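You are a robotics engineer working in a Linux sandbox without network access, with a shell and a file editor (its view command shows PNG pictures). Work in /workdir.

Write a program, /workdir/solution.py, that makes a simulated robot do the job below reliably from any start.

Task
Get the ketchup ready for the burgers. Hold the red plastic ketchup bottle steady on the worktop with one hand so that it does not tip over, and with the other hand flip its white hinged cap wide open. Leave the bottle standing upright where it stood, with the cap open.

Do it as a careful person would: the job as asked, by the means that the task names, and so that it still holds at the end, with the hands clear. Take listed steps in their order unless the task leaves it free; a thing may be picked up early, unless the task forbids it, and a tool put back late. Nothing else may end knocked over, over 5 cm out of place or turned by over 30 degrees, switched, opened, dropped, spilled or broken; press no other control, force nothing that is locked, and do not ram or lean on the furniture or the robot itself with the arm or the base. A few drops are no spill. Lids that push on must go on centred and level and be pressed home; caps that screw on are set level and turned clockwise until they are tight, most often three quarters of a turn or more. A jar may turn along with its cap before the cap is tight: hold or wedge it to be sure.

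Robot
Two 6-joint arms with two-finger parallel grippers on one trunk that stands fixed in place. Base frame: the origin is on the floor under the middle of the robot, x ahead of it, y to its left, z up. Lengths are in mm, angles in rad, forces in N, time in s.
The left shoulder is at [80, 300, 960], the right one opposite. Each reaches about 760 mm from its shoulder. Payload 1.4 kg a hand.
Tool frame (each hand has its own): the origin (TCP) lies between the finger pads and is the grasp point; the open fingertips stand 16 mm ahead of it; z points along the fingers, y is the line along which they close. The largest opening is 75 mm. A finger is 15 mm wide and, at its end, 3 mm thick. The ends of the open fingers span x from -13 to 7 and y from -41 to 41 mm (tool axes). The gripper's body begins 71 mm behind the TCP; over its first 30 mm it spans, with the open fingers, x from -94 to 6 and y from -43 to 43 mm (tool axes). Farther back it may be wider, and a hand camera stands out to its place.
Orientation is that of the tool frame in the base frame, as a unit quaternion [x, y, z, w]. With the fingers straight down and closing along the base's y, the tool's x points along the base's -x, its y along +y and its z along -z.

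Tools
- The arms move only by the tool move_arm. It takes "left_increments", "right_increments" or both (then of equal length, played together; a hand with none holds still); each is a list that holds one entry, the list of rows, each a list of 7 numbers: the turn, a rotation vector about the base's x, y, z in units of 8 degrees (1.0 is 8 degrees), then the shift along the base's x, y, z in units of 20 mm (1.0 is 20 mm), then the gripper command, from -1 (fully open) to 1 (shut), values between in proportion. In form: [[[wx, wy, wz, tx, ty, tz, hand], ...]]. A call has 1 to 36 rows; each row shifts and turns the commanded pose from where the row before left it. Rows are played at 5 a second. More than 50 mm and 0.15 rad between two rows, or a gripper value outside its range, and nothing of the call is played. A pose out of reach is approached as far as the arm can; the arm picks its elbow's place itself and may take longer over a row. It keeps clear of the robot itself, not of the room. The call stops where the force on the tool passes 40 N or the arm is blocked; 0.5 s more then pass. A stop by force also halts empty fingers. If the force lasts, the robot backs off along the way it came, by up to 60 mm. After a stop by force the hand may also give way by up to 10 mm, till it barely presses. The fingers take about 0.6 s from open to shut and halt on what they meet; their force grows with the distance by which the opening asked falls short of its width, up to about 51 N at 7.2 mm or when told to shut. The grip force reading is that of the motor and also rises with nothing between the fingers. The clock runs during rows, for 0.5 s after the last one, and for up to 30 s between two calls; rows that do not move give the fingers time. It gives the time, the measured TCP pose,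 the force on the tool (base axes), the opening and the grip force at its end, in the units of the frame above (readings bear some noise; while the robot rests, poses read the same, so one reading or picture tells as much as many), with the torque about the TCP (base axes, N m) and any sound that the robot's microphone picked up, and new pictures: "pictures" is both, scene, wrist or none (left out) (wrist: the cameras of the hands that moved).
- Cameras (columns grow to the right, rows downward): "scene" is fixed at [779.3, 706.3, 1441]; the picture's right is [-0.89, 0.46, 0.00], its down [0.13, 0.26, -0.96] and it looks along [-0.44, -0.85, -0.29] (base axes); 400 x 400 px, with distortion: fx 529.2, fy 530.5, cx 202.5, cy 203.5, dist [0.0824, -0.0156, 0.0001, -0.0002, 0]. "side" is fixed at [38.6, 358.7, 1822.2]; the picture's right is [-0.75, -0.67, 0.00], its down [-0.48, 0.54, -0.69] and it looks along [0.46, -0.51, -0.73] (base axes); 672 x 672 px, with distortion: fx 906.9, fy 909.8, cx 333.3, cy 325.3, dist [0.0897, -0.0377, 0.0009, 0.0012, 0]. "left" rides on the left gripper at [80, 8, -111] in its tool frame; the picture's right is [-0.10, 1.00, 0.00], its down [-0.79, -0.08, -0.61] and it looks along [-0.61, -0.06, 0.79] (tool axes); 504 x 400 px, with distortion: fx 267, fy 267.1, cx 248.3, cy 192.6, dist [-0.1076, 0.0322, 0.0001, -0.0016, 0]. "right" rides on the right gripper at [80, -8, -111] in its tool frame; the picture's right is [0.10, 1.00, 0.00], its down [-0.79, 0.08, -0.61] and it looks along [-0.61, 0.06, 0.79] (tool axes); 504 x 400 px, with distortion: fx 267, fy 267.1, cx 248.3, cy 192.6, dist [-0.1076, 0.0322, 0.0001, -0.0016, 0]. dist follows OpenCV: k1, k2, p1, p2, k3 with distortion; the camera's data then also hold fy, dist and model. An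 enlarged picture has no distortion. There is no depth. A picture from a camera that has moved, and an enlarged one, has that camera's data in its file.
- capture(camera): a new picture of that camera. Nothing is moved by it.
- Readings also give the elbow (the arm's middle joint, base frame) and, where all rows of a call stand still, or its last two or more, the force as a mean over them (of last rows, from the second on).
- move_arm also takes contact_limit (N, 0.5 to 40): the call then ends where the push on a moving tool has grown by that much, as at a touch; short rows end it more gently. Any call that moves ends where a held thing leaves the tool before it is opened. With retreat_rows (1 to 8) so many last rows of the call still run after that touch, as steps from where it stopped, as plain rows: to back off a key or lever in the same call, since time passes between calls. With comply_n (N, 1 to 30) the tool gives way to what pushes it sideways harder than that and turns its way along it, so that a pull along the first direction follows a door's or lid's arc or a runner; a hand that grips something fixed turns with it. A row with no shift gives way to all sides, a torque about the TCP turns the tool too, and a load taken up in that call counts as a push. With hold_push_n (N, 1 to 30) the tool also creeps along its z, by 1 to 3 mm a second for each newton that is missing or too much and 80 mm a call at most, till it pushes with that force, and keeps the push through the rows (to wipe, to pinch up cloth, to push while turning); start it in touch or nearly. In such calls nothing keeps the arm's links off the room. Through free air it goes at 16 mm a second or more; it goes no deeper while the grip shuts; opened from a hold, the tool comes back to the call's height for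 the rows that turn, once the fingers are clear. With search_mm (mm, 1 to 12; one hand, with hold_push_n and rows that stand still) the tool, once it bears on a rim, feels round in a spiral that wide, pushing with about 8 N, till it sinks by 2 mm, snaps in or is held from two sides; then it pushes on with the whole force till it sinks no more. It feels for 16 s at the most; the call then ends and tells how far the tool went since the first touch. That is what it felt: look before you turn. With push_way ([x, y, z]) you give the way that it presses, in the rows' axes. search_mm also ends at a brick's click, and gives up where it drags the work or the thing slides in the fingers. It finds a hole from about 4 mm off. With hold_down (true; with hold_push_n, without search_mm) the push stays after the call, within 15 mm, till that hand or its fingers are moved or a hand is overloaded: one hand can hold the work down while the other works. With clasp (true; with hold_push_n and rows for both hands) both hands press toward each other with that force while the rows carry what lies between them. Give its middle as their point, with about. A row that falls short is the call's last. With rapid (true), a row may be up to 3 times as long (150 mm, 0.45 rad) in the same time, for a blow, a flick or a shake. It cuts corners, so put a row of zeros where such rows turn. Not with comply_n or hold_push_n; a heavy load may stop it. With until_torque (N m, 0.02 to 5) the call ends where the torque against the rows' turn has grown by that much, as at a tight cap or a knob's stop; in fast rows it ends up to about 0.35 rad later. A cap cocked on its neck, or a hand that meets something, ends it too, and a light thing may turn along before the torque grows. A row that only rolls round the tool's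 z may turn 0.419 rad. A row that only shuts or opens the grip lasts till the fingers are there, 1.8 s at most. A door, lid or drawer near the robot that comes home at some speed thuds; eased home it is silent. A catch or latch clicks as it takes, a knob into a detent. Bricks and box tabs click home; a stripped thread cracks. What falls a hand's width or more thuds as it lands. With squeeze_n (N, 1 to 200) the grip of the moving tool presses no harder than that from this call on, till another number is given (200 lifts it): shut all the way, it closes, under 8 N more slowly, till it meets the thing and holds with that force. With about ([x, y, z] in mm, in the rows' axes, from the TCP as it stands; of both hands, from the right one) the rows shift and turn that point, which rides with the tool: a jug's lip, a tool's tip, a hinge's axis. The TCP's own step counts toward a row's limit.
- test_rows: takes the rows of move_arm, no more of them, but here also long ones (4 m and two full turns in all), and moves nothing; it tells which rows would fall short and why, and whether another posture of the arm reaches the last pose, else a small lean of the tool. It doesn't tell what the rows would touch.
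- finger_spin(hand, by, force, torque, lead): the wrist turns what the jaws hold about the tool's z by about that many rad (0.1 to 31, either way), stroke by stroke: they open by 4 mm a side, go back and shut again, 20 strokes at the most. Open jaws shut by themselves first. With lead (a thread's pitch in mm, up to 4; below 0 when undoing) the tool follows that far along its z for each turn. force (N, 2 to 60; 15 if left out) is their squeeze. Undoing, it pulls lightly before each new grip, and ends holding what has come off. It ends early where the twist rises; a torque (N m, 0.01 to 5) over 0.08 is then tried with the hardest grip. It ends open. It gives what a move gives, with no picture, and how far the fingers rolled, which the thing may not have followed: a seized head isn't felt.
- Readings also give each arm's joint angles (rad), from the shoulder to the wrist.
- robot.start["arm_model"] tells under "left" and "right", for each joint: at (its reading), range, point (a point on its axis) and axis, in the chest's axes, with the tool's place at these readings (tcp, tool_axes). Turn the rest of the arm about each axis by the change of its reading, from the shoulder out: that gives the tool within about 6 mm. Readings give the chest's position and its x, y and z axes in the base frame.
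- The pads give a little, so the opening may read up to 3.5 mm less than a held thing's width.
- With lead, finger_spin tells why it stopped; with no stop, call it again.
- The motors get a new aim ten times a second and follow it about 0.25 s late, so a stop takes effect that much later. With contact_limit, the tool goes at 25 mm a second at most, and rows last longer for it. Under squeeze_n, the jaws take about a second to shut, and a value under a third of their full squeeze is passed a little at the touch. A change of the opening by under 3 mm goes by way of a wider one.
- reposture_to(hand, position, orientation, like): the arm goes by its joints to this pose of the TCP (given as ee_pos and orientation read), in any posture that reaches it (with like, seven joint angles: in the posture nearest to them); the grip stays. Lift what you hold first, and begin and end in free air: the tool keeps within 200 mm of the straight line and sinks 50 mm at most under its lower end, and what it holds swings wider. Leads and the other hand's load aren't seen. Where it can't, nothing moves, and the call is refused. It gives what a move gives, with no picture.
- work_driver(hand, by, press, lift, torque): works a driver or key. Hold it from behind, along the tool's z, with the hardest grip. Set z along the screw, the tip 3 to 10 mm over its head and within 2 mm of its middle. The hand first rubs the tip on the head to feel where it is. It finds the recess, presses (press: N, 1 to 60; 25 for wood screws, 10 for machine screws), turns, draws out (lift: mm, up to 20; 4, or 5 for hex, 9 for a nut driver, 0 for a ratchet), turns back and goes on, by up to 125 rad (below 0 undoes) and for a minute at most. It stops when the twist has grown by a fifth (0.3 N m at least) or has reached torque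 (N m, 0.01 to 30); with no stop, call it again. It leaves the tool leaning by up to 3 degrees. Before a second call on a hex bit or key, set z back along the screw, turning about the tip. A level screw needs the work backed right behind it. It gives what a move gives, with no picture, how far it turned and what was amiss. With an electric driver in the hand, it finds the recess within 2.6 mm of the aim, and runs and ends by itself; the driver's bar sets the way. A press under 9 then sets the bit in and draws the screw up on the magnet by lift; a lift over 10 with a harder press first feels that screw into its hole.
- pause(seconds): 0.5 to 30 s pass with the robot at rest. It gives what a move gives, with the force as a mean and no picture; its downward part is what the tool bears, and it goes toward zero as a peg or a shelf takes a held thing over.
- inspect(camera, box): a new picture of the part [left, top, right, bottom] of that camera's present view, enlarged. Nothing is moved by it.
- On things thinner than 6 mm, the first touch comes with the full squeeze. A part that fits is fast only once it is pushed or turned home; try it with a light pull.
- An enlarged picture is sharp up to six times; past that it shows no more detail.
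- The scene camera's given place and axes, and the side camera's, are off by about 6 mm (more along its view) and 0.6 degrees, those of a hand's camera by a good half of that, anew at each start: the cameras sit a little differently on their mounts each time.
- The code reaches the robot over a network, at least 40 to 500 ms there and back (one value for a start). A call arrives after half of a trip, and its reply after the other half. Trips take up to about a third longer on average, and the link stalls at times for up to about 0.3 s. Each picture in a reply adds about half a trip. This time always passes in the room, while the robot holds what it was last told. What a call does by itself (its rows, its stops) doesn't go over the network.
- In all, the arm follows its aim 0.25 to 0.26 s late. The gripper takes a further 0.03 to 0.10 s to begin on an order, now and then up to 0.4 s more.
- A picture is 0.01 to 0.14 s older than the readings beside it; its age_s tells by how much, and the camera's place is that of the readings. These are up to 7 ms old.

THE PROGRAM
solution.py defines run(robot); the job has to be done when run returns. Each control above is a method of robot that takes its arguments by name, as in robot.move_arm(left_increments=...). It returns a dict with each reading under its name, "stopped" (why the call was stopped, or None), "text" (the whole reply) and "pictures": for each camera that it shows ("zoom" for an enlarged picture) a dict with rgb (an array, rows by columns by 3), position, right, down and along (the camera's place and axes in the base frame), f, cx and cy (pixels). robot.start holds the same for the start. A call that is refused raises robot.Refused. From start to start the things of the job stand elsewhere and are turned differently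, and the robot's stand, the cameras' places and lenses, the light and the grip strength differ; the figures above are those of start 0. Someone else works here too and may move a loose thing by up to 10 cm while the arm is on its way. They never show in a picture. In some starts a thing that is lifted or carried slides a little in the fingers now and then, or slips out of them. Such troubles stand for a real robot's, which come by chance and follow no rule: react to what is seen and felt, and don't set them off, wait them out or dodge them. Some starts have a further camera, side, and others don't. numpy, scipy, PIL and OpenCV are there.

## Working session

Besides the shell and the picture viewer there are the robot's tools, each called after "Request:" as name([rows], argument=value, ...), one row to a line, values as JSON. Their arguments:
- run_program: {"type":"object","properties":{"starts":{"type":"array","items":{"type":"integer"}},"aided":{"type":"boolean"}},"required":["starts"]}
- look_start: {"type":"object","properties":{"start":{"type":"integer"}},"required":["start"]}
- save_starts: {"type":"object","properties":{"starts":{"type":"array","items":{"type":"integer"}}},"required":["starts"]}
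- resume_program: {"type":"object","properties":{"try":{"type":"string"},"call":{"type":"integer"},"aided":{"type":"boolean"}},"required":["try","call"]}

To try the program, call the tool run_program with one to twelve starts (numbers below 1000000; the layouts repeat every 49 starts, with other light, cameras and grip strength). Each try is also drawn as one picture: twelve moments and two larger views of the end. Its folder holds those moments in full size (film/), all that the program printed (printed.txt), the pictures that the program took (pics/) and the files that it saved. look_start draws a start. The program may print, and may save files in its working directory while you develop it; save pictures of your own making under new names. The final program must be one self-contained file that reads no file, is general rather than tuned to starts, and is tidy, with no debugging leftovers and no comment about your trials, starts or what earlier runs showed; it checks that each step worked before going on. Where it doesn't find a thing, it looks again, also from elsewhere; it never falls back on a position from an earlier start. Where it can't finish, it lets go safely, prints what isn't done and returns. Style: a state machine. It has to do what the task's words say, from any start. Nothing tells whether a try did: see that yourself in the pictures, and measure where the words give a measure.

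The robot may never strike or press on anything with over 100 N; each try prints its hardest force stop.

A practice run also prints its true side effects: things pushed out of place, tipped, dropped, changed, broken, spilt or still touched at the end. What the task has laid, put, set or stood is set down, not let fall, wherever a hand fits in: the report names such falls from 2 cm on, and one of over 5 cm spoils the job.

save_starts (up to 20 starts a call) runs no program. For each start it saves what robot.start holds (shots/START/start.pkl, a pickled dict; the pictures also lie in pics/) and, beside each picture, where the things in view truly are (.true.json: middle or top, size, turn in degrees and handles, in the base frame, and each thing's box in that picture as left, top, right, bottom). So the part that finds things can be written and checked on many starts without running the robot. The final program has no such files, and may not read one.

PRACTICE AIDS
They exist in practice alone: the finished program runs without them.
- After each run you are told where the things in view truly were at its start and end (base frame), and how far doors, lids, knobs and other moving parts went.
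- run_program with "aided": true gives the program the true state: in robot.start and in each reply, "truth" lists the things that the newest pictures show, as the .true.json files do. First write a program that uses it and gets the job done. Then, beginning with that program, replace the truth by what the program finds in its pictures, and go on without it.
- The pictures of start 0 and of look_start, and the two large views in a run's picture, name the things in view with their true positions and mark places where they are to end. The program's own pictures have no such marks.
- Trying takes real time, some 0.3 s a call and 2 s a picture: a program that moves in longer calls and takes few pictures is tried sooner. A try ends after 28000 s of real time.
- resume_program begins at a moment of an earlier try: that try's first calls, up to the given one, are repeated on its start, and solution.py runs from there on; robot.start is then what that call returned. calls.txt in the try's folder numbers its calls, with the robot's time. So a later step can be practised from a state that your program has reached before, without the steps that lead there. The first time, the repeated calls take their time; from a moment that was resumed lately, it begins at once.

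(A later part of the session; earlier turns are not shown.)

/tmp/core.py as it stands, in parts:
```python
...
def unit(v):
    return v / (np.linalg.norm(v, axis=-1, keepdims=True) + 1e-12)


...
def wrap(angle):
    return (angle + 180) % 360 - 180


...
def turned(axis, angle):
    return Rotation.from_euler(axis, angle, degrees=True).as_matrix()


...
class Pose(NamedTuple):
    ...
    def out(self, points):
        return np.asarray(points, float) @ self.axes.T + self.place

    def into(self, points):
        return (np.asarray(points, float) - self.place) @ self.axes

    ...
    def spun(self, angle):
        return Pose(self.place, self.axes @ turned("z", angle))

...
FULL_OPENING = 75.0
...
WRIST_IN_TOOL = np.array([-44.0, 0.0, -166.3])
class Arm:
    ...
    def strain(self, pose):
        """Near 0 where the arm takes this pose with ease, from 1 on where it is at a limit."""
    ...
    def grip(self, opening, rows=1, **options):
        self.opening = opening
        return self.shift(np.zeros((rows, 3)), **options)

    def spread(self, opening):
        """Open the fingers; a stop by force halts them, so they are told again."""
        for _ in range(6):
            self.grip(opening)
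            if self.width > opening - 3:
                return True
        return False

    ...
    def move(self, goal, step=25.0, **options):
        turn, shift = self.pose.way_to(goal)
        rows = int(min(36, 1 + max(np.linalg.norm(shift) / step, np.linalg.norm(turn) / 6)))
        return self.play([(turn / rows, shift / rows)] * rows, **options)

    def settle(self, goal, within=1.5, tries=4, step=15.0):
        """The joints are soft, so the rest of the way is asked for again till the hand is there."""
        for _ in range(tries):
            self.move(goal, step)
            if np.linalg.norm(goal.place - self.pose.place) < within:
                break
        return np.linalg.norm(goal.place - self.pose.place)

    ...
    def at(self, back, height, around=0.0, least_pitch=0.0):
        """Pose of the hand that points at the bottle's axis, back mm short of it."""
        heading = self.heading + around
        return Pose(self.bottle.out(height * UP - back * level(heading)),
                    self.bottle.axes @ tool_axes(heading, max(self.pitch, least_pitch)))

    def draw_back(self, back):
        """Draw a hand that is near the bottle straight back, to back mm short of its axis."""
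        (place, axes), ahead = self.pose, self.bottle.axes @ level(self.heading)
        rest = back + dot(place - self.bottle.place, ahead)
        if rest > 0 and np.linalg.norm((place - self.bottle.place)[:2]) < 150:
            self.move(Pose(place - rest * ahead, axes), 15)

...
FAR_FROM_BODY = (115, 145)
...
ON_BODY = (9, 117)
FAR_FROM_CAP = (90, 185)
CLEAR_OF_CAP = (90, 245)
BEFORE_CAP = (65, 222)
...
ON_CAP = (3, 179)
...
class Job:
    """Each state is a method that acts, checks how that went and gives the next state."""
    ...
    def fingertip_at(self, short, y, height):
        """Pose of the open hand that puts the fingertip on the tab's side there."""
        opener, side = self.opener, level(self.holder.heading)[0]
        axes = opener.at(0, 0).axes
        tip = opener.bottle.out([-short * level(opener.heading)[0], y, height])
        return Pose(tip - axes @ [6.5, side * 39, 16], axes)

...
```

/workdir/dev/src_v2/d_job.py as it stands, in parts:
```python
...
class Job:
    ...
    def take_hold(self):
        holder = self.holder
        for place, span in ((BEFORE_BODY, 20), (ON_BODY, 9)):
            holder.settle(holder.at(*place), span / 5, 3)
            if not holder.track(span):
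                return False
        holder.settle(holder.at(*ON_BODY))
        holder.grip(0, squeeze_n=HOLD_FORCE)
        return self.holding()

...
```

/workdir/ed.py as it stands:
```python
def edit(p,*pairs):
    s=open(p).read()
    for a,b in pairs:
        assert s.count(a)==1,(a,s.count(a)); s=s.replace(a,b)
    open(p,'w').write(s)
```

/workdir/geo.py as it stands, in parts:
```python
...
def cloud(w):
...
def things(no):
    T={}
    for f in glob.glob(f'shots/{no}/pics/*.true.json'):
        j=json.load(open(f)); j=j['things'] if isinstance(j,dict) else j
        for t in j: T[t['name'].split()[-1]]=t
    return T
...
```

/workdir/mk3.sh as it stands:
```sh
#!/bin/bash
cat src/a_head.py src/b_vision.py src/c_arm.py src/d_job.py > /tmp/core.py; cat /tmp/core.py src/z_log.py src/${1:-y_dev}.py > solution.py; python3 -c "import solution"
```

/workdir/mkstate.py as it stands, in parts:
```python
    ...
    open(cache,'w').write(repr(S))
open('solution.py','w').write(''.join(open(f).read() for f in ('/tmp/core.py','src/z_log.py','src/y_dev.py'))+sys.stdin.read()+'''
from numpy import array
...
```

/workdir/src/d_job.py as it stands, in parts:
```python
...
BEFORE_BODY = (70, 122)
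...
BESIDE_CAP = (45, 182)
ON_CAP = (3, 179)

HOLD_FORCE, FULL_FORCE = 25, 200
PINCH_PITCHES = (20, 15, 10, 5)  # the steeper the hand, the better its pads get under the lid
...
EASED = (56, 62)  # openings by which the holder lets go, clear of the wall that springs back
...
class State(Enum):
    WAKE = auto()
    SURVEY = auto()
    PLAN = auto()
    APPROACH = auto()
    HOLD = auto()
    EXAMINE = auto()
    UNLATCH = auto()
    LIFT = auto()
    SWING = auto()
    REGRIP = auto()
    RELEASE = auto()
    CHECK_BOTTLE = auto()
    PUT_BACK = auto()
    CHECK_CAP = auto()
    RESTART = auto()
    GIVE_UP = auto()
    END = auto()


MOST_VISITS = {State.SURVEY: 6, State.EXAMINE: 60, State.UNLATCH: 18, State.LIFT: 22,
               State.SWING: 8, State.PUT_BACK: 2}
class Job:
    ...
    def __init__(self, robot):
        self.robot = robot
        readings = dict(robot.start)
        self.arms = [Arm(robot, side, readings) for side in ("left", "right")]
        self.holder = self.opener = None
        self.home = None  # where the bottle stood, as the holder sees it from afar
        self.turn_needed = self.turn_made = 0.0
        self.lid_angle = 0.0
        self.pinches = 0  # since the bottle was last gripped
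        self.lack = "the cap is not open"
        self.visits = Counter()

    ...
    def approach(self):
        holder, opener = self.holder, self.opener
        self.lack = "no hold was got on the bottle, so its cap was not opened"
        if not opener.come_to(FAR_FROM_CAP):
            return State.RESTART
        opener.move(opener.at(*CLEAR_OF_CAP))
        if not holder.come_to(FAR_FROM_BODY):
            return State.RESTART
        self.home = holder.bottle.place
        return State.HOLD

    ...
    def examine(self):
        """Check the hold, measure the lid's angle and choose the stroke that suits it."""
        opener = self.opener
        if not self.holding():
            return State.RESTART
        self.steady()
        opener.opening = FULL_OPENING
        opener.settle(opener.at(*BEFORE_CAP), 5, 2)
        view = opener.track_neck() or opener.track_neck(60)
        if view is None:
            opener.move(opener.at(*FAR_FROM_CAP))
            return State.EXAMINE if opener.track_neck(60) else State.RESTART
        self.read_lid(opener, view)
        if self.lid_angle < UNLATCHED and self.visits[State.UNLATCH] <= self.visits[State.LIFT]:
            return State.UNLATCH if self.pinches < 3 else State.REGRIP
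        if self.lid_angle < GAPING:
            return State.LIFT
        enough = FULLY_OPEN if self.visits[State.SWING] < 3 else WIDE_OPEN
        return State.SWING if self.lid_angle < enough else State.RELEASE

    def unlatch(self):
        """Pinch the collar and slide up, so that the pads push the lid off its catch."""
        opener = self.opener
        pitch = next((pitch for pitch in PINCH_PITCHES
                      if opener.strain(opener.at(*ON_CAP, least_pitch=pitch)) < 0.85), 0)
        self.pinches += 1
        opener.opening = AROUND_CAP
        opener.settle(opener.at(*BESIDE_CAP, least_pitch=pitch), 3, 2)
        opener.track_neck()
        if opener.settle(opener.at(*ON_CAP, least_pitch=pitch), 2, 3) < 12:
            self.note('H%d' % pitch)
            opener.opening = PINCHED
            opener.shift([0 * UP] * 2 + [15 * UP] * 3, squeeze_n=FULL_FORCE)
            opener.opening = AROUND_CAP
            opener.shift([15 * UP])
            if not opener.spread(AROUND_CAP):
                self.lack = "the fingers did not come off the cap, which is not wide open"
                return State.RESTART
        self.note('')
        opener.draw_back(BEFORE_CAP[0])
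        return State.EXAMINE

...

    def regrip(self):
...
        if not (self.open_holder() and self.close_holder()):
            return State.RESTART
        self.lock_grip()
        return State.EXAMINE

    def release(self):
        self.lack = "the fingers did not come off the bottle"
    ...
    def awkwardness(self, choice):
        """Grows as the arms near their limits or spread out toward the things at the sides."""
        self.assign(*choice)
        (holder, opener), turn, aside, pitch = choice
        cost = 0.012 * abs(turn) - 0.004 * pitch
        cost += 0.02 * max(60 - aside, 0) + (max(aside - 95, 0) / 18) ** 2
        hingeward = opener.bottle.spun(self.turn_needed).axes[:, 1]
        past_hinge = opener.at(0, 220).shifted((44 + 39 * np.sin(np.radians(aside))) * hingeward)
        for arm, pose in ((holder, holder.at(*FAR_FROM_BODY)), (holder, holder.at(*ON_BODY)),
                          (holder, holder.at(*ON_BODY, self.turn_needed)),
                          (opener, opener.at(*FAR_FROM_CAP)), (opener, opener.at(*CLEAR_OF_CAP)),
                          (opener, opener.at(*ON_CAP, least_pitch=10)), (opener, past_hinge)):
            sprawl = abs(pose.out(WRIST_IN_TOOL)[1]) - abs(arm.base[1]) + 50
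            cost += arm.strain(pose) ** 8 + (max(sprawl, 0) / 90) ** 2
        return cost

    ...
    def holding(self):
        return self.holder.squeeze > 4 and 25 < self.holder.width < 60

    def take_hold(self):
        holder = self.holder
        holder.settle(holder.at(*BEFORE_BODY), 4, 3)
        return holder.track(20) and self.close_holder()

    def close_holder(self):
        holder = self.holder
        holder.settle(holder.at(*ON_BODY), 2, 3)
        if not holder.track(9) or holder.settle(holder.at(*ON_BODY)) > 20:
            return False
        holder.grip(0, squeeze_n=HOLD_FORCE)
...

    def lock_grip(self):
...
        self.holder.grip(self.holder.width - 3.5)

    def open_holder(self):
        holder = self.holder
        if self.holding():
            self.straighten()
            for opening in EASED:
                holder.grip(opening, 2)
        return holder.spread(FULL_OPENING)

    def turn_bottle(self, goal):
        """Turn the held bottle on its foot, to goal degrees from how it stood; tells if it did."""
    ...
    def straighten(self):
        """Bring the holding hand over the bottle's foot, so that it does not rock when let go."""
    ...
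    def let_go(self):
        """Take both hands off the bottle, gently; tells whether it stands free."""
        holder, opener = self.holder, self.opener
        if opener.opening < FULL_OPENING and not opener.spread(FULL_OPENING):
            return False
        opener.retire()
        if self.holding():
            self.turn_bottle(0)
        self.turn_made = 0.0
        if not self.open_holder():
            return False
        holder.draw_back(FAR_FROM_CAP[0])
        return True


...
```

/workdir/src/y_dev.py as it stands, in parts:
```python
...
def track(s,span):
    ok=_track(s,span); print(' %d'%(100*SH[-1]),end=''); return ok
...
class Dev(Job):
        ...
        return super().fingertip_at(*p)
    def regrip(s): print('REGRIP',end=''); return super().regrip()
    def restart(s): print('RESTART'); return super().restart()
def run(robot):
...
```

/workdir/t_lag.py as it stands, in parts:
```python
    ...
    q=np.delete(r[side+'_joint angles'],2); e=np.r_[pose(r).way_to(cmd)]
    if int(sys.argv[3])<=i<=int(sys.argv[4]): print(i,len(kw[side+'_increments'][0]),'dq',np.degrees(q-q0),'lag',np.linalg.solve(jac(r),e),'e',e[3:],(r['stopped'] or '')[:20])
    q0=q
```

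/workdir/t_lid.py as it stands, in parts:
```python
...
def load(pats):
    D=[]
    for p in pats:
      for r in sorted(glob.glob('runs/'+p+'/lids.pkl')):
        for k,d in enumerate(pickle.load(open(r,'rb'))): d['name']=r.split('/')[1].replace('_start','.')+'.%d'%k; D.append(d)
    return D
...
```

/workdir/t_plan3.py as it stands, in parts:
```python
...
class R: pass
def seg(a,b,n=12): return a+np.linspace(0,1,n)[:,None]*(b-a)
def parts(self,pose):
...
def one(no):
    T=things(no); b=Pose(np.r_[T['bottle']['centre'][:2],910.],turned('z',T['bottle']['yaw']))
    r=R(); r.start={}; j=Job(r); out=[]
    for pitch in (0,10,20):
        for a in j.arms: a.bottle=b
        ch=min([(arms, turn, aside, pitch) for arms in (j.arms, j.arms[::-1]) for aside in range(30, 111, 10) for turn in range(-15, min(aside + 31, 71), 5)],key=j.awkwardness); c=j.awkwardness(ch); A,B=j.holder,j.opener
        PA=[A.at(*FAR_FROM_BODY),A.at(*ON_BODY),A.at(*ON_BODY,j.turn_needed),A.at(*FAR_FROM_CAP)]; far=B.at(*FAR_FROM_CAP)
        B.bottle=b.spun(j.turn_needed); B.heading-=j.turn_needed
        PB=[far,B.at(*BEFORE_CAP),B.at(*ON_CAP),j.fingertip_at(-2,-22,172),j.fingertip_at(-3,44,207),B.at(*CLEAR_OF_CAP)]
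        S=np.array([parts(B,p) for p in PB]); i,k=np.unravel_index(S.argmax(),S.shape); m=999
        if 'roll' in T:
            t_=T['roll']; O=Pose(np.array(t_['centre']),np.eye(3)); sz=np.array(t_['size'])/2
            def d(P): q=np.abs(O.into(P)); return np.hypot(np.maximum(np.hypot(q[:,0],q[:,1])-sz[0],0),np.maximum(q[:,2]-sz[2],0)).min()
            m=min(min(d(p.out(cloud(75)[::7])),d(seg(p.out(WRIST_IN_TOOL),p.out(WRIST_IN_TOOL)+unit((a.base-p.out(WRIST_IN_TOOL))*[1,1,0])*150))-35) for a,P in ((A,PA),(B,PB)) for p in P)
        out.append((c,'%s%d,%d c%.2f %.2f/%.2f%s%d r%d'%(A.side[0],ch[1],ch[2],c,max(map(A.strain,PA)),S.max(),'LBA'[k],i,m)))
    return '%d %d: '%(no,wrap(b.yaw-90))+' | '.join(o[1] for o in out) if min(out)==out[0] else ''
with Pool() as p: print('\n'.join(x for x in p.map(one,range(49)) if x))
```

```bash
cd /workdir && python3 - <<'E'
s=open('t_plan3.py').read()
s=s.replace("for pitch in (0,10,20):\n        for a","for top in (70,110):\n        for a").replace("for aside in range(30, 111, 10) for turn in range(-15, min(aside + 31, 71), 5)]","for pitch in (0,10,20) for aside in range(30, 111, 10) for turn in range(-15, min(aside + 31, top+1), 5)]")
s=s.replace("'%s%d,%d c%.2f %.2f/%.2f%s%d r%d'%(A.side[0],ch[1],ch[2],","'%s%d,%d,%d c%.2f %.2f/%.2f%s%d r%d'%(A.side[0],ch[1],ch[2],ch[3],")
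s=s.replace("return '%d %d: '%(no,wrap(b.yaw-90))+' | '.join(o[1] for o in out) if min(out)==out[0] else ''","return '%d %d,%d %d: '%(no,*b.place[:2],wrap(b.yaw-90))+' | '.join(dict.fromkeys(o[1] for o in out))")
open('t_plan4.py','w').write(s)
E
time python3 t_plan4.py
```

```text
0 514,23 63: l60,100,10 c0.94 0.77/0.66A5 r200
1 579,-108 -91: l70,40,10 c2.46 0.35/0.68L4 r8
2 491,28 -106: l55,60,0 c0.69 0.27/0.60A0 r105
3 463,-44 -108: l60,60,20 c0.70 0.21/0.50L4 r87
4 484,46 89: r70,50,20 c1.12 0.63/0.70L4 r224 | r85,60,20 c0.99 0.63/0.48L4 r199
5 492,102 -81: l70,50,0 c1.15 0.57/0.54L4 r152 | l75,50,0 c1.14 0.57/0.33L4 r162
6 516,191 54: l40,110,0 c6.58 1.04/0.54L2 r169
7 455,-66 154: r5,60,10 c0.66 0.60/0.50L4 r85
8 527,145 30: l15,110,0 c4.59 0.84/0.44A0 r134
9 490,-22 -53: r50,100,20 c0.71 0.74/0.62L5 r85
10 443,-111 114: r35,60,0 c0.53 0.17/0.64A5 r80
11 489,70 -43: r45,100,20 c1.11 0.60/0.61B5 r161
12 588,-122 106: r60,30,0 c5.78 0.79/0.75L4 r82
13 586,-27 -76: r70,110,10 c1.61 0.74/0.61L5 r122 | r75,100,0 c1.58 0.88/0.72A0 r119
14 465,-37 -12: r5,100,20 c1.11 0.92/0.61L5 r104
15 483,98 122: r60,50,20 c0.94 0.51/-0.17A5 r252
16 498,55 -4: r5,100,20 c0.56 0.81/0.63L5 r97
17 537,65 -137: l25,50,0 c0.63 0.47/0.46L4 r199
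18 492,137 117: r70,40,20 c1.21 0.58/-0.54A4 r228
19 473,43 64: l60,100,20 c0.85 0.77/0.47L5 r152
20 639,53 135: r30,30,0 c1.11 0.55/0.55L4 r109
21 535,56 -139: l30,60,0 c0.55 0.65/0.51L4 r199
22 487,-82 -52: r40,100,10 c0.70 0.69/0.70A0 r74
23 520,55 -89: l65,50,0 c1.03 0.27/0.51L4 r129 | l75,60,0 c0.99 0.49/0.52L4 r129
24 597,168 156: r15,30,20 c2.72 0.95/0.78L4 r178
25 526,9 -41: r40,100,10 c0.72 0.73/0.70A0 r165
26 561,55 -143: l20,40,0 c0.77 0.48/0.32L4 r169
27 494,-28 -100: l70,60,10 c0.82 0.37/0.44A5 r76
28 497,-63 24: l25,100,20 c0.76 0.60/0.67B5 r47
29 472,-105 69: r65,40,0 c2.52 1.03/0.57L4 r183 | l80,100,20 c2.30 0.75/0.49A0 r83
30 519,96 -46: r55,100,20 c1.82 0.77/0.50A5 r194
31 619,-71 127: r50,30,0 c3.37 0.96/0.55L4 r120
32 573,62 -5: r10,110,20 c1.20 0.80/0.45L5 r101
33 561,7 141: r30,60,0 c0.46 0.53/0.53L4 r134
34 504,-17 143: r20,60,0 c0.27 0.31/0.58A0 r107
35 600,-94 -118: l50,30,10 c1.18 0.33/0.32L4 r78
36 456,-41 -140: l25,60,20 c0.29 0.10/0.56L4 r84
37 514,63 -11: r15,100,20 c0.62 0.71/0.59L5 r52
38 505,-4 51: l50,100,20 c0.73 0.73/0.69L5 r88
39 467,58 98: r70,60,20 c0.97 0.40/0.54L4 r201 | r80,60,20 c0.92 0.49/0.14A0 r188
40 542,142 156: r30,40,20 c0.81 0.60/-0.08L4 r223
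41 638,-13 151: r25,30,0 c1.54 0.78/0.48L4 r59
42 520,-13 160: r5,60,0 c0.18 0.56/0.54A0 r57
43 468,19 -166: l0,60,10 c0.32 0.78/0.37A0 r119
44 504,-130 -14: l0,110,20 c4.47 1.10/0.25A0 r128
45 533,-59 20: l25,100,20 c0.75 0.77/0.71L5 r15
46 599,156 124: r45,30,10 c2.42 0.81/0.22L4 r249
47 627,-54 144: r30,30,0 c2.93 0.83/0.61L4 r59
48 486,15 -59: r55,100,20 c0.78 0.59/0.75L5 r123
real	0m23.411s
user	0m40.642s
sys	0m0.087s
```

```bash
cd /workdir && python3 - <<'E'
from ed import edit
edit('t_lag.py',("'dq',np.degrees(q-q0)","'q3 %d'%np.degrees(q[2]),'dq',np.degrees(q-q0)"),("'e',e[3:],","'e',e[3:],r[side+'_contact_force'],"))
E
python3 t_lag.py 067_start4031 left 0 75; python3 t_lag.py 067_start4075 right 39 54 | cut -c1-12
```

```text
1 3 q3 77 dq [ -0.1  -6.1 -16.1  23.    0.    0. ] lag [ 0.1 -0.4 -0.9  0.5 -0.  -0. ] e [ 0.8 -0.3  5.9] [-3.8, -1.1, -3.5] 
2 10 q3 120 dq [  0.2 -67.7  43.  -31.7   0.6   0.2] lag [ 0.2 -0.5  0.4 -0.3 -0.2  0.1] e [-0.6 -1.1 -0.3] [0.5, 0.8, -0.7] 
6 6 q3 121 dq [32.2 -1.   1.4 -0.1 -0.6 -0.2] lag [ 0.4  0.1  0.4 -0.7  0.4  0.5] e [ 1.3 -1.7 -0.9] [0.4, 1.5, -0.1] 
12 8 q3 112 dq [-16.3  35.8  -8.5 -31.3 -35.1 -16.5] lag [-0.2  0.3 -0.5 -0.5 -0.3 -0.3] e [ 3.5 -0.3  3.6] [1.1, -1.3, 0.8] 
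14 8 q3 63 dq [ -4.   46.5 -50.   -0.7 -26.7  -8.8] lag [-0.1  0.9 -1.   0.5 -0.4 -0.3] e [ 2.2 -0.  -3. ] [-12.5, -0.3, -4.2] 
16 3 q3 31 dq [ -0.9   9.4 -31.5  24.4  -1.5  -2.7] lag [-0.3  0.6  0.7 -0.  -0.6 -0.3] e [ 2.1  1.6 -8.9] [8.1, -0.9, 5.9] 
34 3 q3 41 dq [ 2.2 -1.2  9.7 -9.5  1.4  2. ] lag [ 0.1 -0.4  1.6 -1.6  0.4  0.8] e [ 1.3 -1.  -3.1] [6.0, -0.6, 4.8] 
37 4 q3 52 dq [  1.4  -0.8  11.  -12.9   1.8   1.9] lag [ 0.2  0.4  1.4 -1.4  0.4  0.9] e [  1.4  -1.9 -10.5] [0.2, -0.2, 3.8] 
38 1 q3 53 dq [ 0.1  0.4  0.9 -0.7  0.3  0.7] lag [ 0.2  0.6  0.7 -0.5  0.1  0.2] e [ 0.7 -1.9 -9.4] [5.7, -0.6, 2.4] 
41 4 q3 40 dq [  4.2   8.1 -12.4   2.1   3.4   2.8] lag [ 0.2  0.3  0.8 -0.7  0.4  0.3] e [ 0.7 -2.1 -6.8] [-5.1, 1.9, 0.2] 
42 1 q3 39 dq [ 0.   0.5 -1.1  0.2  0.4  0.2] lag [ 0.3 -0.3  1.6 -0.9  0.2  0.1] e [-1.5 -2.8 -6. ] [-7.4, 1.8, -1.7] 
43 1 q3 41 dq [ 0.2 -0.5  2.  -1.   0.1  0. ] lag [ 0.2 -0.6  0.8 -0.4  0.1 -0.1] e [-2.1 -1.4  2. ] [13.2, -2.7, 4.8] 
44 5 q3 19 dq [ -0.5  10.9 -22.2  23.5  -0.2  -0.4] lag [  0.7   2.9 -16.5   1.2   0.1   0.4] e [  7.9 -10.4  69.6] [-5.5, 4.0, -7.2] 
45 1 q3 17 dq [ 0.6 -2.1 -2.2 -5.5 -0.1  0. ] lag [   0.2   48.  -104.2   54.1    0.3    0.2] e [ 3.  -2.4 35. ] [-3.1, 3.1, -0.1] 
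46 1 q3 17 dq [ 0.  -0.1 -0.2 -0.4 -0.1  0.1] lag [   0.2   49.2 -106.3   55.3    0.5    0.2] e [ 3.  -2.1 32.2] [-0.9, 0.4, -1.3] 
47 5 q3 45 dq [ -5.8 -15.6  28.8 -10.   -4.4  -4.8] lag [ -0.1   2.  -11.1   8.5  -0.5  -0.1] e [-3.1  0.5 33.8] [7.8, -1.6, 2.1] 
49 2 q3 40 dq [-0.4  0.4 -5.7  3.8 -1.1  0.1] lag [ -0.1   4.1 -14.8   9.9  -0.3  -0.2] e [-1.1  1.1 33.5] [-1.3, -0.7, -2.1] 
52 5 q3 51 dq [  5.3  -1.3  11.3 -14.2   4.6   4.4] lag [ 0.3  1.6 -9.3  7.4  0.5  0.1] e [-0.1 -1.9 28.7] [1.4, -0.6, 0.9] 
53 1 q3 50 dq [ 0.3  0.2 -0.9  1.4  0.9 -0.1] lag [ 0.2  2.3 -9.3  6.7  0.3  0.4] e [ 1.7 -2.7 24.1] [-8.2, 3.0, -2.8] 
56 2 q3 57 dq [ 2.3 -2.3  7.4 -6.8  2.   1.9] lag [ 0.3  0.2 -7.2  6.9  0.4  0.3] e [-3.  -1.5 30. ] [11.8, -4.5, 3.2] 
57 1 q3 57 dq [ 0.1 -1.3  0.   0.4  0.8 -0.1] lag [ 0.4  0.7 -7.6  8.1 -0.3  0.2] e [-6.  -2.3 25. ] [7.7, -1.7, 2.0] 
58 1 q3 58 dq [ 0.  -0.1  0.5 -0.2  0.  -0.1] lag [ 0.4  1.  -7.8  9.  -1.1  0.1] e [-8.9 -3.1 21.9] [5.5, -1.7, 1.8] 
59 2 q3 52 dq [ 0.   0.2 -5.9  6.4 -0.3  0.2] lag [ 0.4  1.7 -9.9  9.5 -0.7  0.1] e [-8.4 -3.2 27.3] [8.2, -1.9, 3.3] 
60 2 q3 44 dq [ 0.2  0.7 -8.2  8.7 -0.1  0. ] lag [  0.3   4.3 -14.1  10.2  -0.5   0.1] e [-3.5 -3.4 28.1] [-3.1, 0.8, -3.5] 
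61 3 q3 48 dq [ 0.6 -5.4  4.   0.4  0.   0.5] lag [  0.1   3.2 -12.2   9.7  -0.1   0.1] e [-4.3  0.1 27. ] [6.3, -2.0, 3.0] 
62 4 q3 58 dq [-5.  -7.1 10.5  0.3 -4.6 -3.3] lag [ -0.    2.2 -10.5   8.8  -0.3  -0.8] e [-3.   0.9 28.9] [10.6, -2.7, 5.3] 
64 5 q3 47 dq [ -3.1  10.9 -11.7   2.   -2.5  -3.5] lag [ -0.1   3.7 -11.3   7.9  -0.3  -0.2] e [ 1.8  0.2 21. ] [6.0, -1.2, 3.3] 
65 1 q3 47 dq [ 0.   0.3  0.8 -1.5 -0.1  0.4] lag [ -0.1   3.9 -10.7   7.5  -0.2   0. ] e [ 3.5 -0.3 16.3] [1.7, -0.3, 2.2] 
68 4 q3 56 dq [  2.2   1.3   8.6 -11.7   2.    2.1] lag [ 0.2  2.4 -7.8  6.2  0.2  0.3] e [ 3.2 -2.3 14.6] [0.5, 0.7, 2.5] 
71 4 q3 45 dq [  4.7   7.3 -10.9   1.2   4.1   3.4] lag [  0.1   3.3 -10.8   8.1   0.4   0.5] e [ 2.8 -1.4 19.1] [-5.6, 3.1, -2.4] 
72 1 q3 44 dq [ 0.   0.3 -1.6  1.4  0.2  0. ] lag [  0.1   3.1 -10.6   7.9   0.5   0.5] e [ 1.9 -1.3 20.2] [-6.1, 2.9, -1.4] 
73 5 q3 31 dq [  0.3   2.4 -12.2   6.1   0.3   0. ] lag [ -0.2  14.3 -35.   24.9   0.2   0.6] e [ 2.   1.6 22.5] [4.3, -2.3, 2.1] stopped in row 5 (le
74 1 q3 19 dq [  0.    5.4 -12.3   8.8   0.1   0. ] lag [  -0.2   55.1 -119.8   67.     0.2    0.6] e [ 3.1  1.  34.5] [0.2, -1.8, -0.1] 
75 1 q3 18 dq [ 0.   1.2 -0.7  0.4  0.   0. ] lag [  -0.2   61.6 -135.1   74.9    0.2    0.5] e [ 0.9  2.2 43.8] [5.9, -2.8, 0.5] 
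39 3 q3 39 d
40 1 q3 39 d
41 1 q3 39 d
42 5 q3 16 d
43 1 q3 17 d
44 1 q3 17 d
45 5 q3 52 d
46 3 q3 43 d
47 1 q3 46 d
50 5 q3 16 d
51 2 q3 20 d
52 2 q3 16 d
53 2 q3 17 d
54 2 q3 16 d
```

```bash
cd /workdir && cat > t_gain.py <<'E'
import pickle,glob,numpy as np
D=[]
for f in sorted(glob.glob('runs/05[145]*/out.pkl')+glob.glob('runs/067*/out.pkl')):
    L=pickle.load(open(f,'rb')); o='left' if open(f.replace('out.pkl','printed.txt')).read().startswith('right') else 'right'
    for (n0,k0,r0),(n,k,r) in zip(L,L[1:]):
        if o+'_increments' in k and o+'_increments' in k0 and 'squeeze_n' not in k0 and 'squeeze_n' not in k:
            a=np.array(k[o+'_increments'][0])[:,3:6].sum(0)*20; a0=np.array(k0[o+'_increments'][0])[:,3:6].sum(0)*20
            if np.hypot(*a[:2])<9 and 3<abs(a[2])<22 and abs(abs(a[2])-15)>1e-6: D.append((a[2],r[o+'_ee_pos'][2]-r0[o+'_ee_pos'][2],np.degrees(r0[o+'_joint angles'][3]),np.linalg.norm(a0)))
D=np.array(D)
for lo,hi in ((0,25),(25,40),(40,55),(55,75),(75,200)):
    for big in (0,1):
        d=D[(D[:,2]>lo)&(D[:,2]<=hi)&((D[:,3]>20)==big)]
        if len(d): print(lo,hi,big,len(d),'rms ask %.1f'%d[:,0].std(),'gain %.2f'%(d[:,0]@d[:,1]/(d[:,0]@d[:,0])),'rms left %.1f'%(d[:,0]-d[:,1]).std())
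E
python3 t_gain.py
python3 - <<'E'
import pickle,glob,numpy as np
out=[]
for f in sorted(glob.glob('/workdir/runs/05[145]*/out.pkl')+glob.glob('/workdir/runs/067*/out.pkl')):
    L=pickle.load(open(f,'rb')); t=open(f.replace('out.pkl','printed.txt')).read(); o='left' if t.startswith('right') else 'right'
    P=[i for i,(n,k,r) in enumerate(L) if k.get('squeeze_n')==200]
    out.append((int(np.degrees(L[P[0]-1][2][o+'_joint angles'][3])),int(f.split('start')[1][:-8])%49,t.split(':')[0].split()[2],len(P)))
print(sorted(out))
E
```

```text
0 25 0 2 rms ask 16.4 gain 1.17 rms left 1.3
0 25 1 7 rms ask 14.8 gain 2.30 rms left 20.5
25 40 0 19 rms ask 9.9 gain 0.98 rms left 4.4
25 40 1 26 rms ask 12.0 gain 0.97 rms left 3.8
40 55 0 48 rms ask 9.2 gain 0.67 rms left 4.9
40 55 1 150 rms ask 8.9 gain 1.06 rms left 4.7
55 75 0 48 rms ask 7.7 gain 0.46 rms left 4.8
55 75 1 80 rms ask 9.4 gain 0.86 rms left 4.0
75 200 0 39 rms ask 5.8 gain 0.23 rms left 4.6
75 200 1 73 rms ask 7.2 gain 1.00 rms left 2.9
[(15, 8, '-110', 1), (15, 47, '-30', 1), (27, 6, '-110', 3), (28, 6, '-110', 3), (30, 6, '-110', 1), (31, 6, '-110', 1), (38, 8, '-110', 1), (38, 8, '-110', 1), (38, 22, '100', 1), (39, 8, '-110', 1), (39, 31, '-30', 1), (41, 13, '110', 12), (43, 6, '-110', 2), (43, 13, '110', 1), (44, 13, '110', 14), (47, 8, '-110', 7), (47, 13, '110', 1), (50, 12, '-30', 2), (57, 41, '-30', 1), (58, 0, '-100', 1), (61, 5, '50', 1), (62, 20, '-30', 1), (63, 9, '100', 1), (63, 29, '-40', 1), (64, 5, '50', 1), (69, 45, '-100', 1), (72, 0, '-100', 1), (72, 21, '50', 1), (75, 17, '50', 1), (78, 10, '-60', 2), (80, 2, '60', 3), (81, 2, '60', 1), (81, 7, '-60', 1), (81, 41, '-30', 1), (86, 5, '50', 2), (91, 3, '60', 1), (91, 27, '60', 1), (96, 44, '-110', 1), (97, 44, '-110', 1), (97, 44, '-110', 1), (102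, 2, '60', 1), (106, 42, '-60', 1)]
```

```bash
cd /workdir && cat > t_plan5.py <<'E'
exec(open('t_plan3.py').read().split('def one')[0])
class J2(Job):
    def awkwardness(s,choice):
        c=super().awkwardness(choice); B=s.opener
        return c+B.strain(B.at(-6,EXTRA,least_pitch=10))**8
EXTRA=225
def one(no):
    T=things(no); b=Pose(np.r_[T['bottle']['centre'][:2],910.],turned('z',T['bottle']['yaw']))
    r=R(); r.start={}; out=[]
    for j,top,amax in ((Job(r),70,110),(J2(r),70,110),(J2(r),90,110)):
        for a in j.arms: a.bottle=b
        ch=min([(arms, turn, aside, pitch) for arms in (j.arms, j.arms[::-1]) for pitch in (0,10,20) for aside in range(30, amax+1, 10) for turn in range(-15, min(aside + 31, top+1), 5)],key=j.awkwardness); c=j.awkwardness(ch); A,B=j.holder,j.opener
        PA=[A.at(*FAR_FROM_BODY),A.at(*ON_BODY),A.at(*ON_BODY,j.turn_needed),A.at(*FAR_FROM_CAP)]; far=B.at(*FAR_FROM_CAP)
        B.bottle=b.spun(j.turn_needed); B.heading-=j.turn_needed
        PB=[far,B.at(*BEFORE_CAP),B.at(*ON_CAP,least_pitch=10),j.fingertip_at(-2,-34,210),j.fingertip_at(-3,48,207),B.at(*CLEAR_OF_CAP)]
        S=np.array([parts(B,p) for p in PB]); i,k=np.unravel_index(S.argmax(),S.shape); m=999
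        SA=np.array([parts(A,p) for p in PA]); ia,ka=np.unravel_index(SA.argmax(),SA.shape)
        if 'roll' in T:
            t_=T['roll']; O=Pose(np.array(t_['centre']),np.eye(3)); sz=np.array(t_['size'])/2
            def d(P): q=np.abs(O.into(P)); return np.hypot(np.maximum(np.hypot(q[:,0],q[:,1])-sz[0],0),np.maximum(q[:,2]-sz[2],0)).min()
            m=min(min(d(p.out(cloud(75)[::7])),d(seg(p.out(WRIST_IN_TOOL),p.out(WRIST_IN_TOOL)+unit((a.base-p.out(WRIST_IN_TOOL))*[1,1,0])*150))-35) for a,P in ((A,PA),(B,PB)) for p in P)
        out.append('%s%d,%d,%d %.2f%s%d/%.2f%s%d p%.2f r%d'%(A.side[0],*ch[1:],SA.max(),'LBA'[ka],ia,S.max(),'LBA'[k],i,S[2,0],m))
    return '%d %d,%d %d: '%(no,*b.place[:2],wrap(b.yaw-90))+' | '.join(out) if len(set(out))>1 else ''
with Pool() as p: print('\n'.join(x for x in p.map(one,range(49)) if x))
E
python3 t_plan5.py
```

```text
4 484,46 89: r70,50,20 0.63A0/0.75L4 p-0.67 r224 | r70,50,20 0.63A0/0.75L4 p-0.67 r224 | r85,60,20 0.63A0/0.53L4 p-0.86 r199
5 492,102 -81: l70,50,0 0.57A0/0.61L4 p-0.19 r152 | l70,50,0 0.57A0/0.61L4 p-0.19 r152 | l75,50,0 0.57A0/0.39L4 p-0.35 r162
6 516,191 54: l40,110,0 1.04A2/0.99L2 p0.99 r169 | l45,110,10 1.17A2/1.08L3 p0.83 r185 | l45,110,10 1.17A2/1.08L3 p0.83 r185
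8 527,145 30: l15,110,0 0.84A2/0.79L2 p0.79 r134 | l20,110,10 0.98A2/0.86L3 p0.60 r151 | l20,110,10 0.98A2/0.86L3 p0.60 r151
13 586,-27 -76: r70,110,10 0.74A2/0.78L3 p0.53 r122 | l60,30,0 0.69A0/1.00L4 p0.26 r64 | l60,30,0 0.69A0/1.00L4 p0.26 r64
23 520,55 -89: l65,50,0 0.27A0/0.57L4 p-0.24 r129 | l65,50,0 0.27A0/0.57L4 p-0.24 r129 | l75,60,0 0.49A2/0.58L4 p-0.24 r129
29 472,-105 69: r65,40,0 1.03A0/0.63L4 p-0.16 r183 | r65,40,0 1.03A0/0.63L4 p-0.16 r183 | l80,100,20 0.75A2/0.49A0 p-0.95 r83
32 573,62 -5: r10,110,20 0.80A0/0.60L3 p0.23 r101 | r10,100,10 0.80A0/0.71A0 p0.06 r101 | r10,100,10 0.80A0/0.71A0 p0.06 r101
39 467,58 98: r70,60,20 0.40A0/0.59L4 p-0.86 r201 | r70,60,20 0.40A0/0.59L4 p-0.86 r201 | r80,60,20 0.49A2/0.14A0 p-1.23 r188
```

```bash
cd /workdir && sed -i 's/B.at(-6,EXTRA,least_pitch=10)/B.at(0,EXTRA)/; s/EXTRA=225/EXTRA=240/; s/,(J2(r),90,110))/)/' t_plan5.py && python3 t_plan5.py
```

```text
9 490,-22 -53: r50,100,20 0.74A2/0.62L5 p0.13 r85 | r50,100,10 0.74A2/0.64A0 p-0.51 r85
13 586,-27 -76: r70,110,10 0.74A2/0.78L3 p0.53 r122 | r70,110,0 0.74A2/0.56A0 p0.53 r122
19 473,43 64: l60,100,20 0.77A2/0.47L5 p0.04 r152 | l55,100,10 0.62A2/0.73A5 p-0.37 r132
32 573,62 -5: r10,110,20 0.80A0/0.60L3 p0.23 r101 | r10,100,10 0.80A0/0.71A0 p0.06 r101
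38 505,-4 51: l50,100,20 0.73A2/0.69L5 p0.15 r88 | l50,100,10 0.73A2/0.68A0 p-0.49 r69
48 486,15 -59: r55,100,20 0.59A2/0.75L5 p0.04 r123 | r60,100,20 0.74A2/0.45A0 p-0.22 r121
```

```bash
cd /workdir && python3 - <<'E'
from ed import edit
edit('src/d_job.py',("""(opener, opener.at(*ON_CAP, least_pitch=10)), (opener, past_hinge)):""","""(opener, opener.at(*ON_CAP, least_pitch=10)),
                          (opener, opener.at(0, 230)), (opener, past_hinge)):"""))
E
./mk3.sh y_dev
cat > /tmp/x2.py <<'E'
class X(Dev):
    def reshut(s):
        B=s.opener
        for k in range(4):
            a=s.robot.T['lid']['now']
            if a<2: return True
            if a>50:
                for p in ((-3,-30,262),(-3,80,262),(-3,80,215),(-3,40,222),(-3,10,228),(-3,-5,222)): B.settle(Job.fingertip_at(s,*p),5,2)
            else:
                for p in ((20,-5,255),(-3,-5,255)): B.settle(Job.fingertip_at(s,*p),5,2)
            B.settle(Job.fingertip_at(s,-3,-8,196),5,2); B.move(Job.fingertip_at(s,0,-8,245)); B.draw_back(65); s.examine()
        return False
    def read_lid(s,arm,view): print(' ->%.0f'%s.robot.T['lid']['now'],end='')
    def go(s):
        global ON_CAP
        s.opener.pitch=0
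        for P in PARAMS:
            ON_CAP=P; n0=len(s.robot.log); print('\n',P,end=''); s.unlatch(); print(''.join('c' for n,k,r in s.robot.log[n0:] if 'click' in r['text']),[int(r[s.opener.side+'_grip_width']) for n,k,r in s.robot.log[n0:] if 'squeeze_n' in k],end='')
            if s.examine() is State.RESTART or not s.reshut(): break
PARAMS=[(10,179),(3,187),(-5,176),(10,186),(3,171),(-5,184),(16,183),(10,172)]*2
E
python3 mkstate.py 067_start4031 36 < /tmp/x2.py
```

```text
(no output)
```

Request:
resume_program(try="067_start4031", call=36, aided=true)

```text
start 4031: the program ran to its end; ended at 323 s after 265 calls; force stops 5, the hardest at 40 N; side effects: ketchup is still touched; picture: runs/068_start4031/film.png
truly, at the start (base frame, mm): tomato ketchup bottle middle [586.0, -27.0, 1008.0], turned 14.0 degrees; tomato ketchup bottle flip lid middle [586.0, -27.0, 1110.0], turned to -0.0 degrees (shut 0.0, open 150.0); kitchen roll middle [578.0, -417.0, 1025.0], turned -60.0 degrees; dish brush middle [550.0, -625.0, 930.0], turned -78.0 degrees; bun top middle [831.0, 282.0, 931.0]; serving platter middle [832.0, 225.0, 920.0], turned -90.0 degrees
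truly, at the end (base frame, mm): tomato ketchup bottle middle [586.0, -32.0, 1008.0]; tomato ketchup bottle flip lid middle [585.0, -33.0, 1108.0], turned to 0.4 degrees (shut 0.0, open 150.0); bun top middle [831.0, 169.0, 931.0]; serving platter middle [832.0, 225.0, 920.0], turned -90.0 degrees; kitchen roll middle [578.0, -417.0, 1025.0], turned -60.0 degrees; bun top middle [831.0, 282.0, 931.0]; mayonnaise tub middle [978.0, -197.0, 946.0], turned -90.0 degrees
truly, parts that move: tomato ketchup bottle flip lid turns from 0 (shut) to 150 (open) degrees: -0 at the start, -0 to 95.7 on the way, 0.4 at the end

 (10, 179) H10 [9,3,179];  [17,9,186]; [28] ->0
 (3, 187) H5 [3,1,188]; F!   [-5,1,213];cc [41] ->1
 (-5, 176) H5 [-4,-2,177];  [-14,1,231]; [25] ->0
 (10, 186) H5 [8,4,185];  [7,2,223];cc [29] ->1
 (3, 171) H10 [3,0,169];  [4,7,224]; [25] ->1
 (-5, 184) H5 [-5,-2,183];  [-12,-2,230]; [25] ->1
 (16, 183) H10 [14,6,181];  [15,13,214]; [26] ->67 ->0
 (10, 172) H10 [9,4,171]; F!   [19,-2,207];cc [40] ->37 ->0
 (10, 179) H10 [9,3,178]; F!   [17,-6,207]; [42] ->36 ->0
 (3, 187) H5 [2,0,187];  [-2,0,221]; [25] ->0
 (-5, 176) H5 [-4,-4,176];  [-11,-2,240]; [26] ->0
 (10, 186) H5 [9,3,187];  [5,5,231]; [25] ->0
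 (3, 171) H5 [3,1,172]; F!   [0,-4,199]; [25] ->0
 (-5, 184) H5 [-4,-2,184];  [-7,-4,222]; [26] ->0
 (16, 183) H10 [14,8,183];  [9,4,201]; [25] ->0
 (10, 172) H10 [8,4,173]; F!   [7,-5,200];c [38] ->0
```

```bash
cd /workdir && python3 - <<'E'
from ed import edit
edit('src/d_job.py',
("    REGRIP = auto()\n",""),
("        self.pinches = 0  # since the bottle was last gripped\n",""),
("""            return State.RESTART
        self.lock_grip()
        return State.EXAMINE

    def examine""","""            return State.RESTART
        self.holder.grip(self.holder.width - 3.5)  # no further, as the bottle goes soft when open
        return State.EXAMINE

    def examine"""),
("State.UNLATCH if self.pinches < 3 else State.REGRIP","State.UNLATCH"),
("        self.pinches += 1\n","        place = PINCH_PLACES[(self.visits[State.UNLATCH] - 1) % len(PINCH_PLACES)]\n"),
("if opener.settle(opener.at(*ON_CAP, least_pitch=pitch), 2, 3) < 12:","if opener.settle(opener.at(*place, least_pitch=pitch), 2, 4) < 12:"),
('''    def regrip(self):
        """Let the bottle spring back into shape and grip it anew."""
        if not (self.open_holder() and self.close_holder()):
            return State.RESTART
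        self.lock_grip()
        return State.EXAMINE

''',""),
("""        holder.settle(holder.at(*BEFORE_BODY), 4, 3)
        return holder.track(20) and self.close_holder()

    def close_holder(self):
        holder = self.holder
        holder.settle(holder.at(*ON_BODY), 2, 3)
        if not holder.track(9) or holder.settle(holder.at(*ON_BODY)) > 20:
""","""        for place, span in ((BEFORE_BODY, 20), (ON_BODY, 9)):
            holder.settle(holder.at(*place), span / 5, 3)
            if not holder.track(span):
                return False
        if holder.settle(holder.at(*ON_BODY)) > 20:
"""),
("        self.pinches = 0\n",""),
('''    def lock_grip(self):
        """Keep the fingers from closing any further, as the bottle goes soft once it is open."""
        self.holder.grip(self.holder.width - 3.5)

    def open_holder(self):
        holder = self.holder
        if self.holding():
            self.straighten()
            for opening in EASED:
                holder.grip(opening, 2)
        return holder.spread(FULL_OPENING)

''',""),
("""            self.turn_bottle(0)
        self.turn_made = 0.0
        if not self.open_holder():
""","""            self.turn_bottle(0)
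            self.straighten()
            for opening in EASED:
                holder.grip(opening, 2)
        self.turn_made = 0.0
        if not holder.spread(FULL_OPENING):
"""),
("ON_CAP = (3, 179)\n","ON_CAP = (3, 179)\nPINCH_PLACES = (ON_CAP, (10, 178), (14, 181), (9, 173))  # taken in turn while the catch holds\n"),
)
edit('src/y_dev.py',("""    def regrip(s): print('REGRIP',end=''); return super().regrip()\n""",""))
E
./mk3.sh y_dev; python3 -c "print([(n,n%49) for n in (4031,4178,4227,4171,4173,5000,5001,5010,5022,5027,5030,5045)])"
```

```text
[(4031, 13), (4178, 13), (4227, 13), (4171, 6), (4173, 8), (5000, 2), (5001, 3), (5010, 12), (5022, 24), (5027, 29), (5030, 32), (5045, 47)]
```

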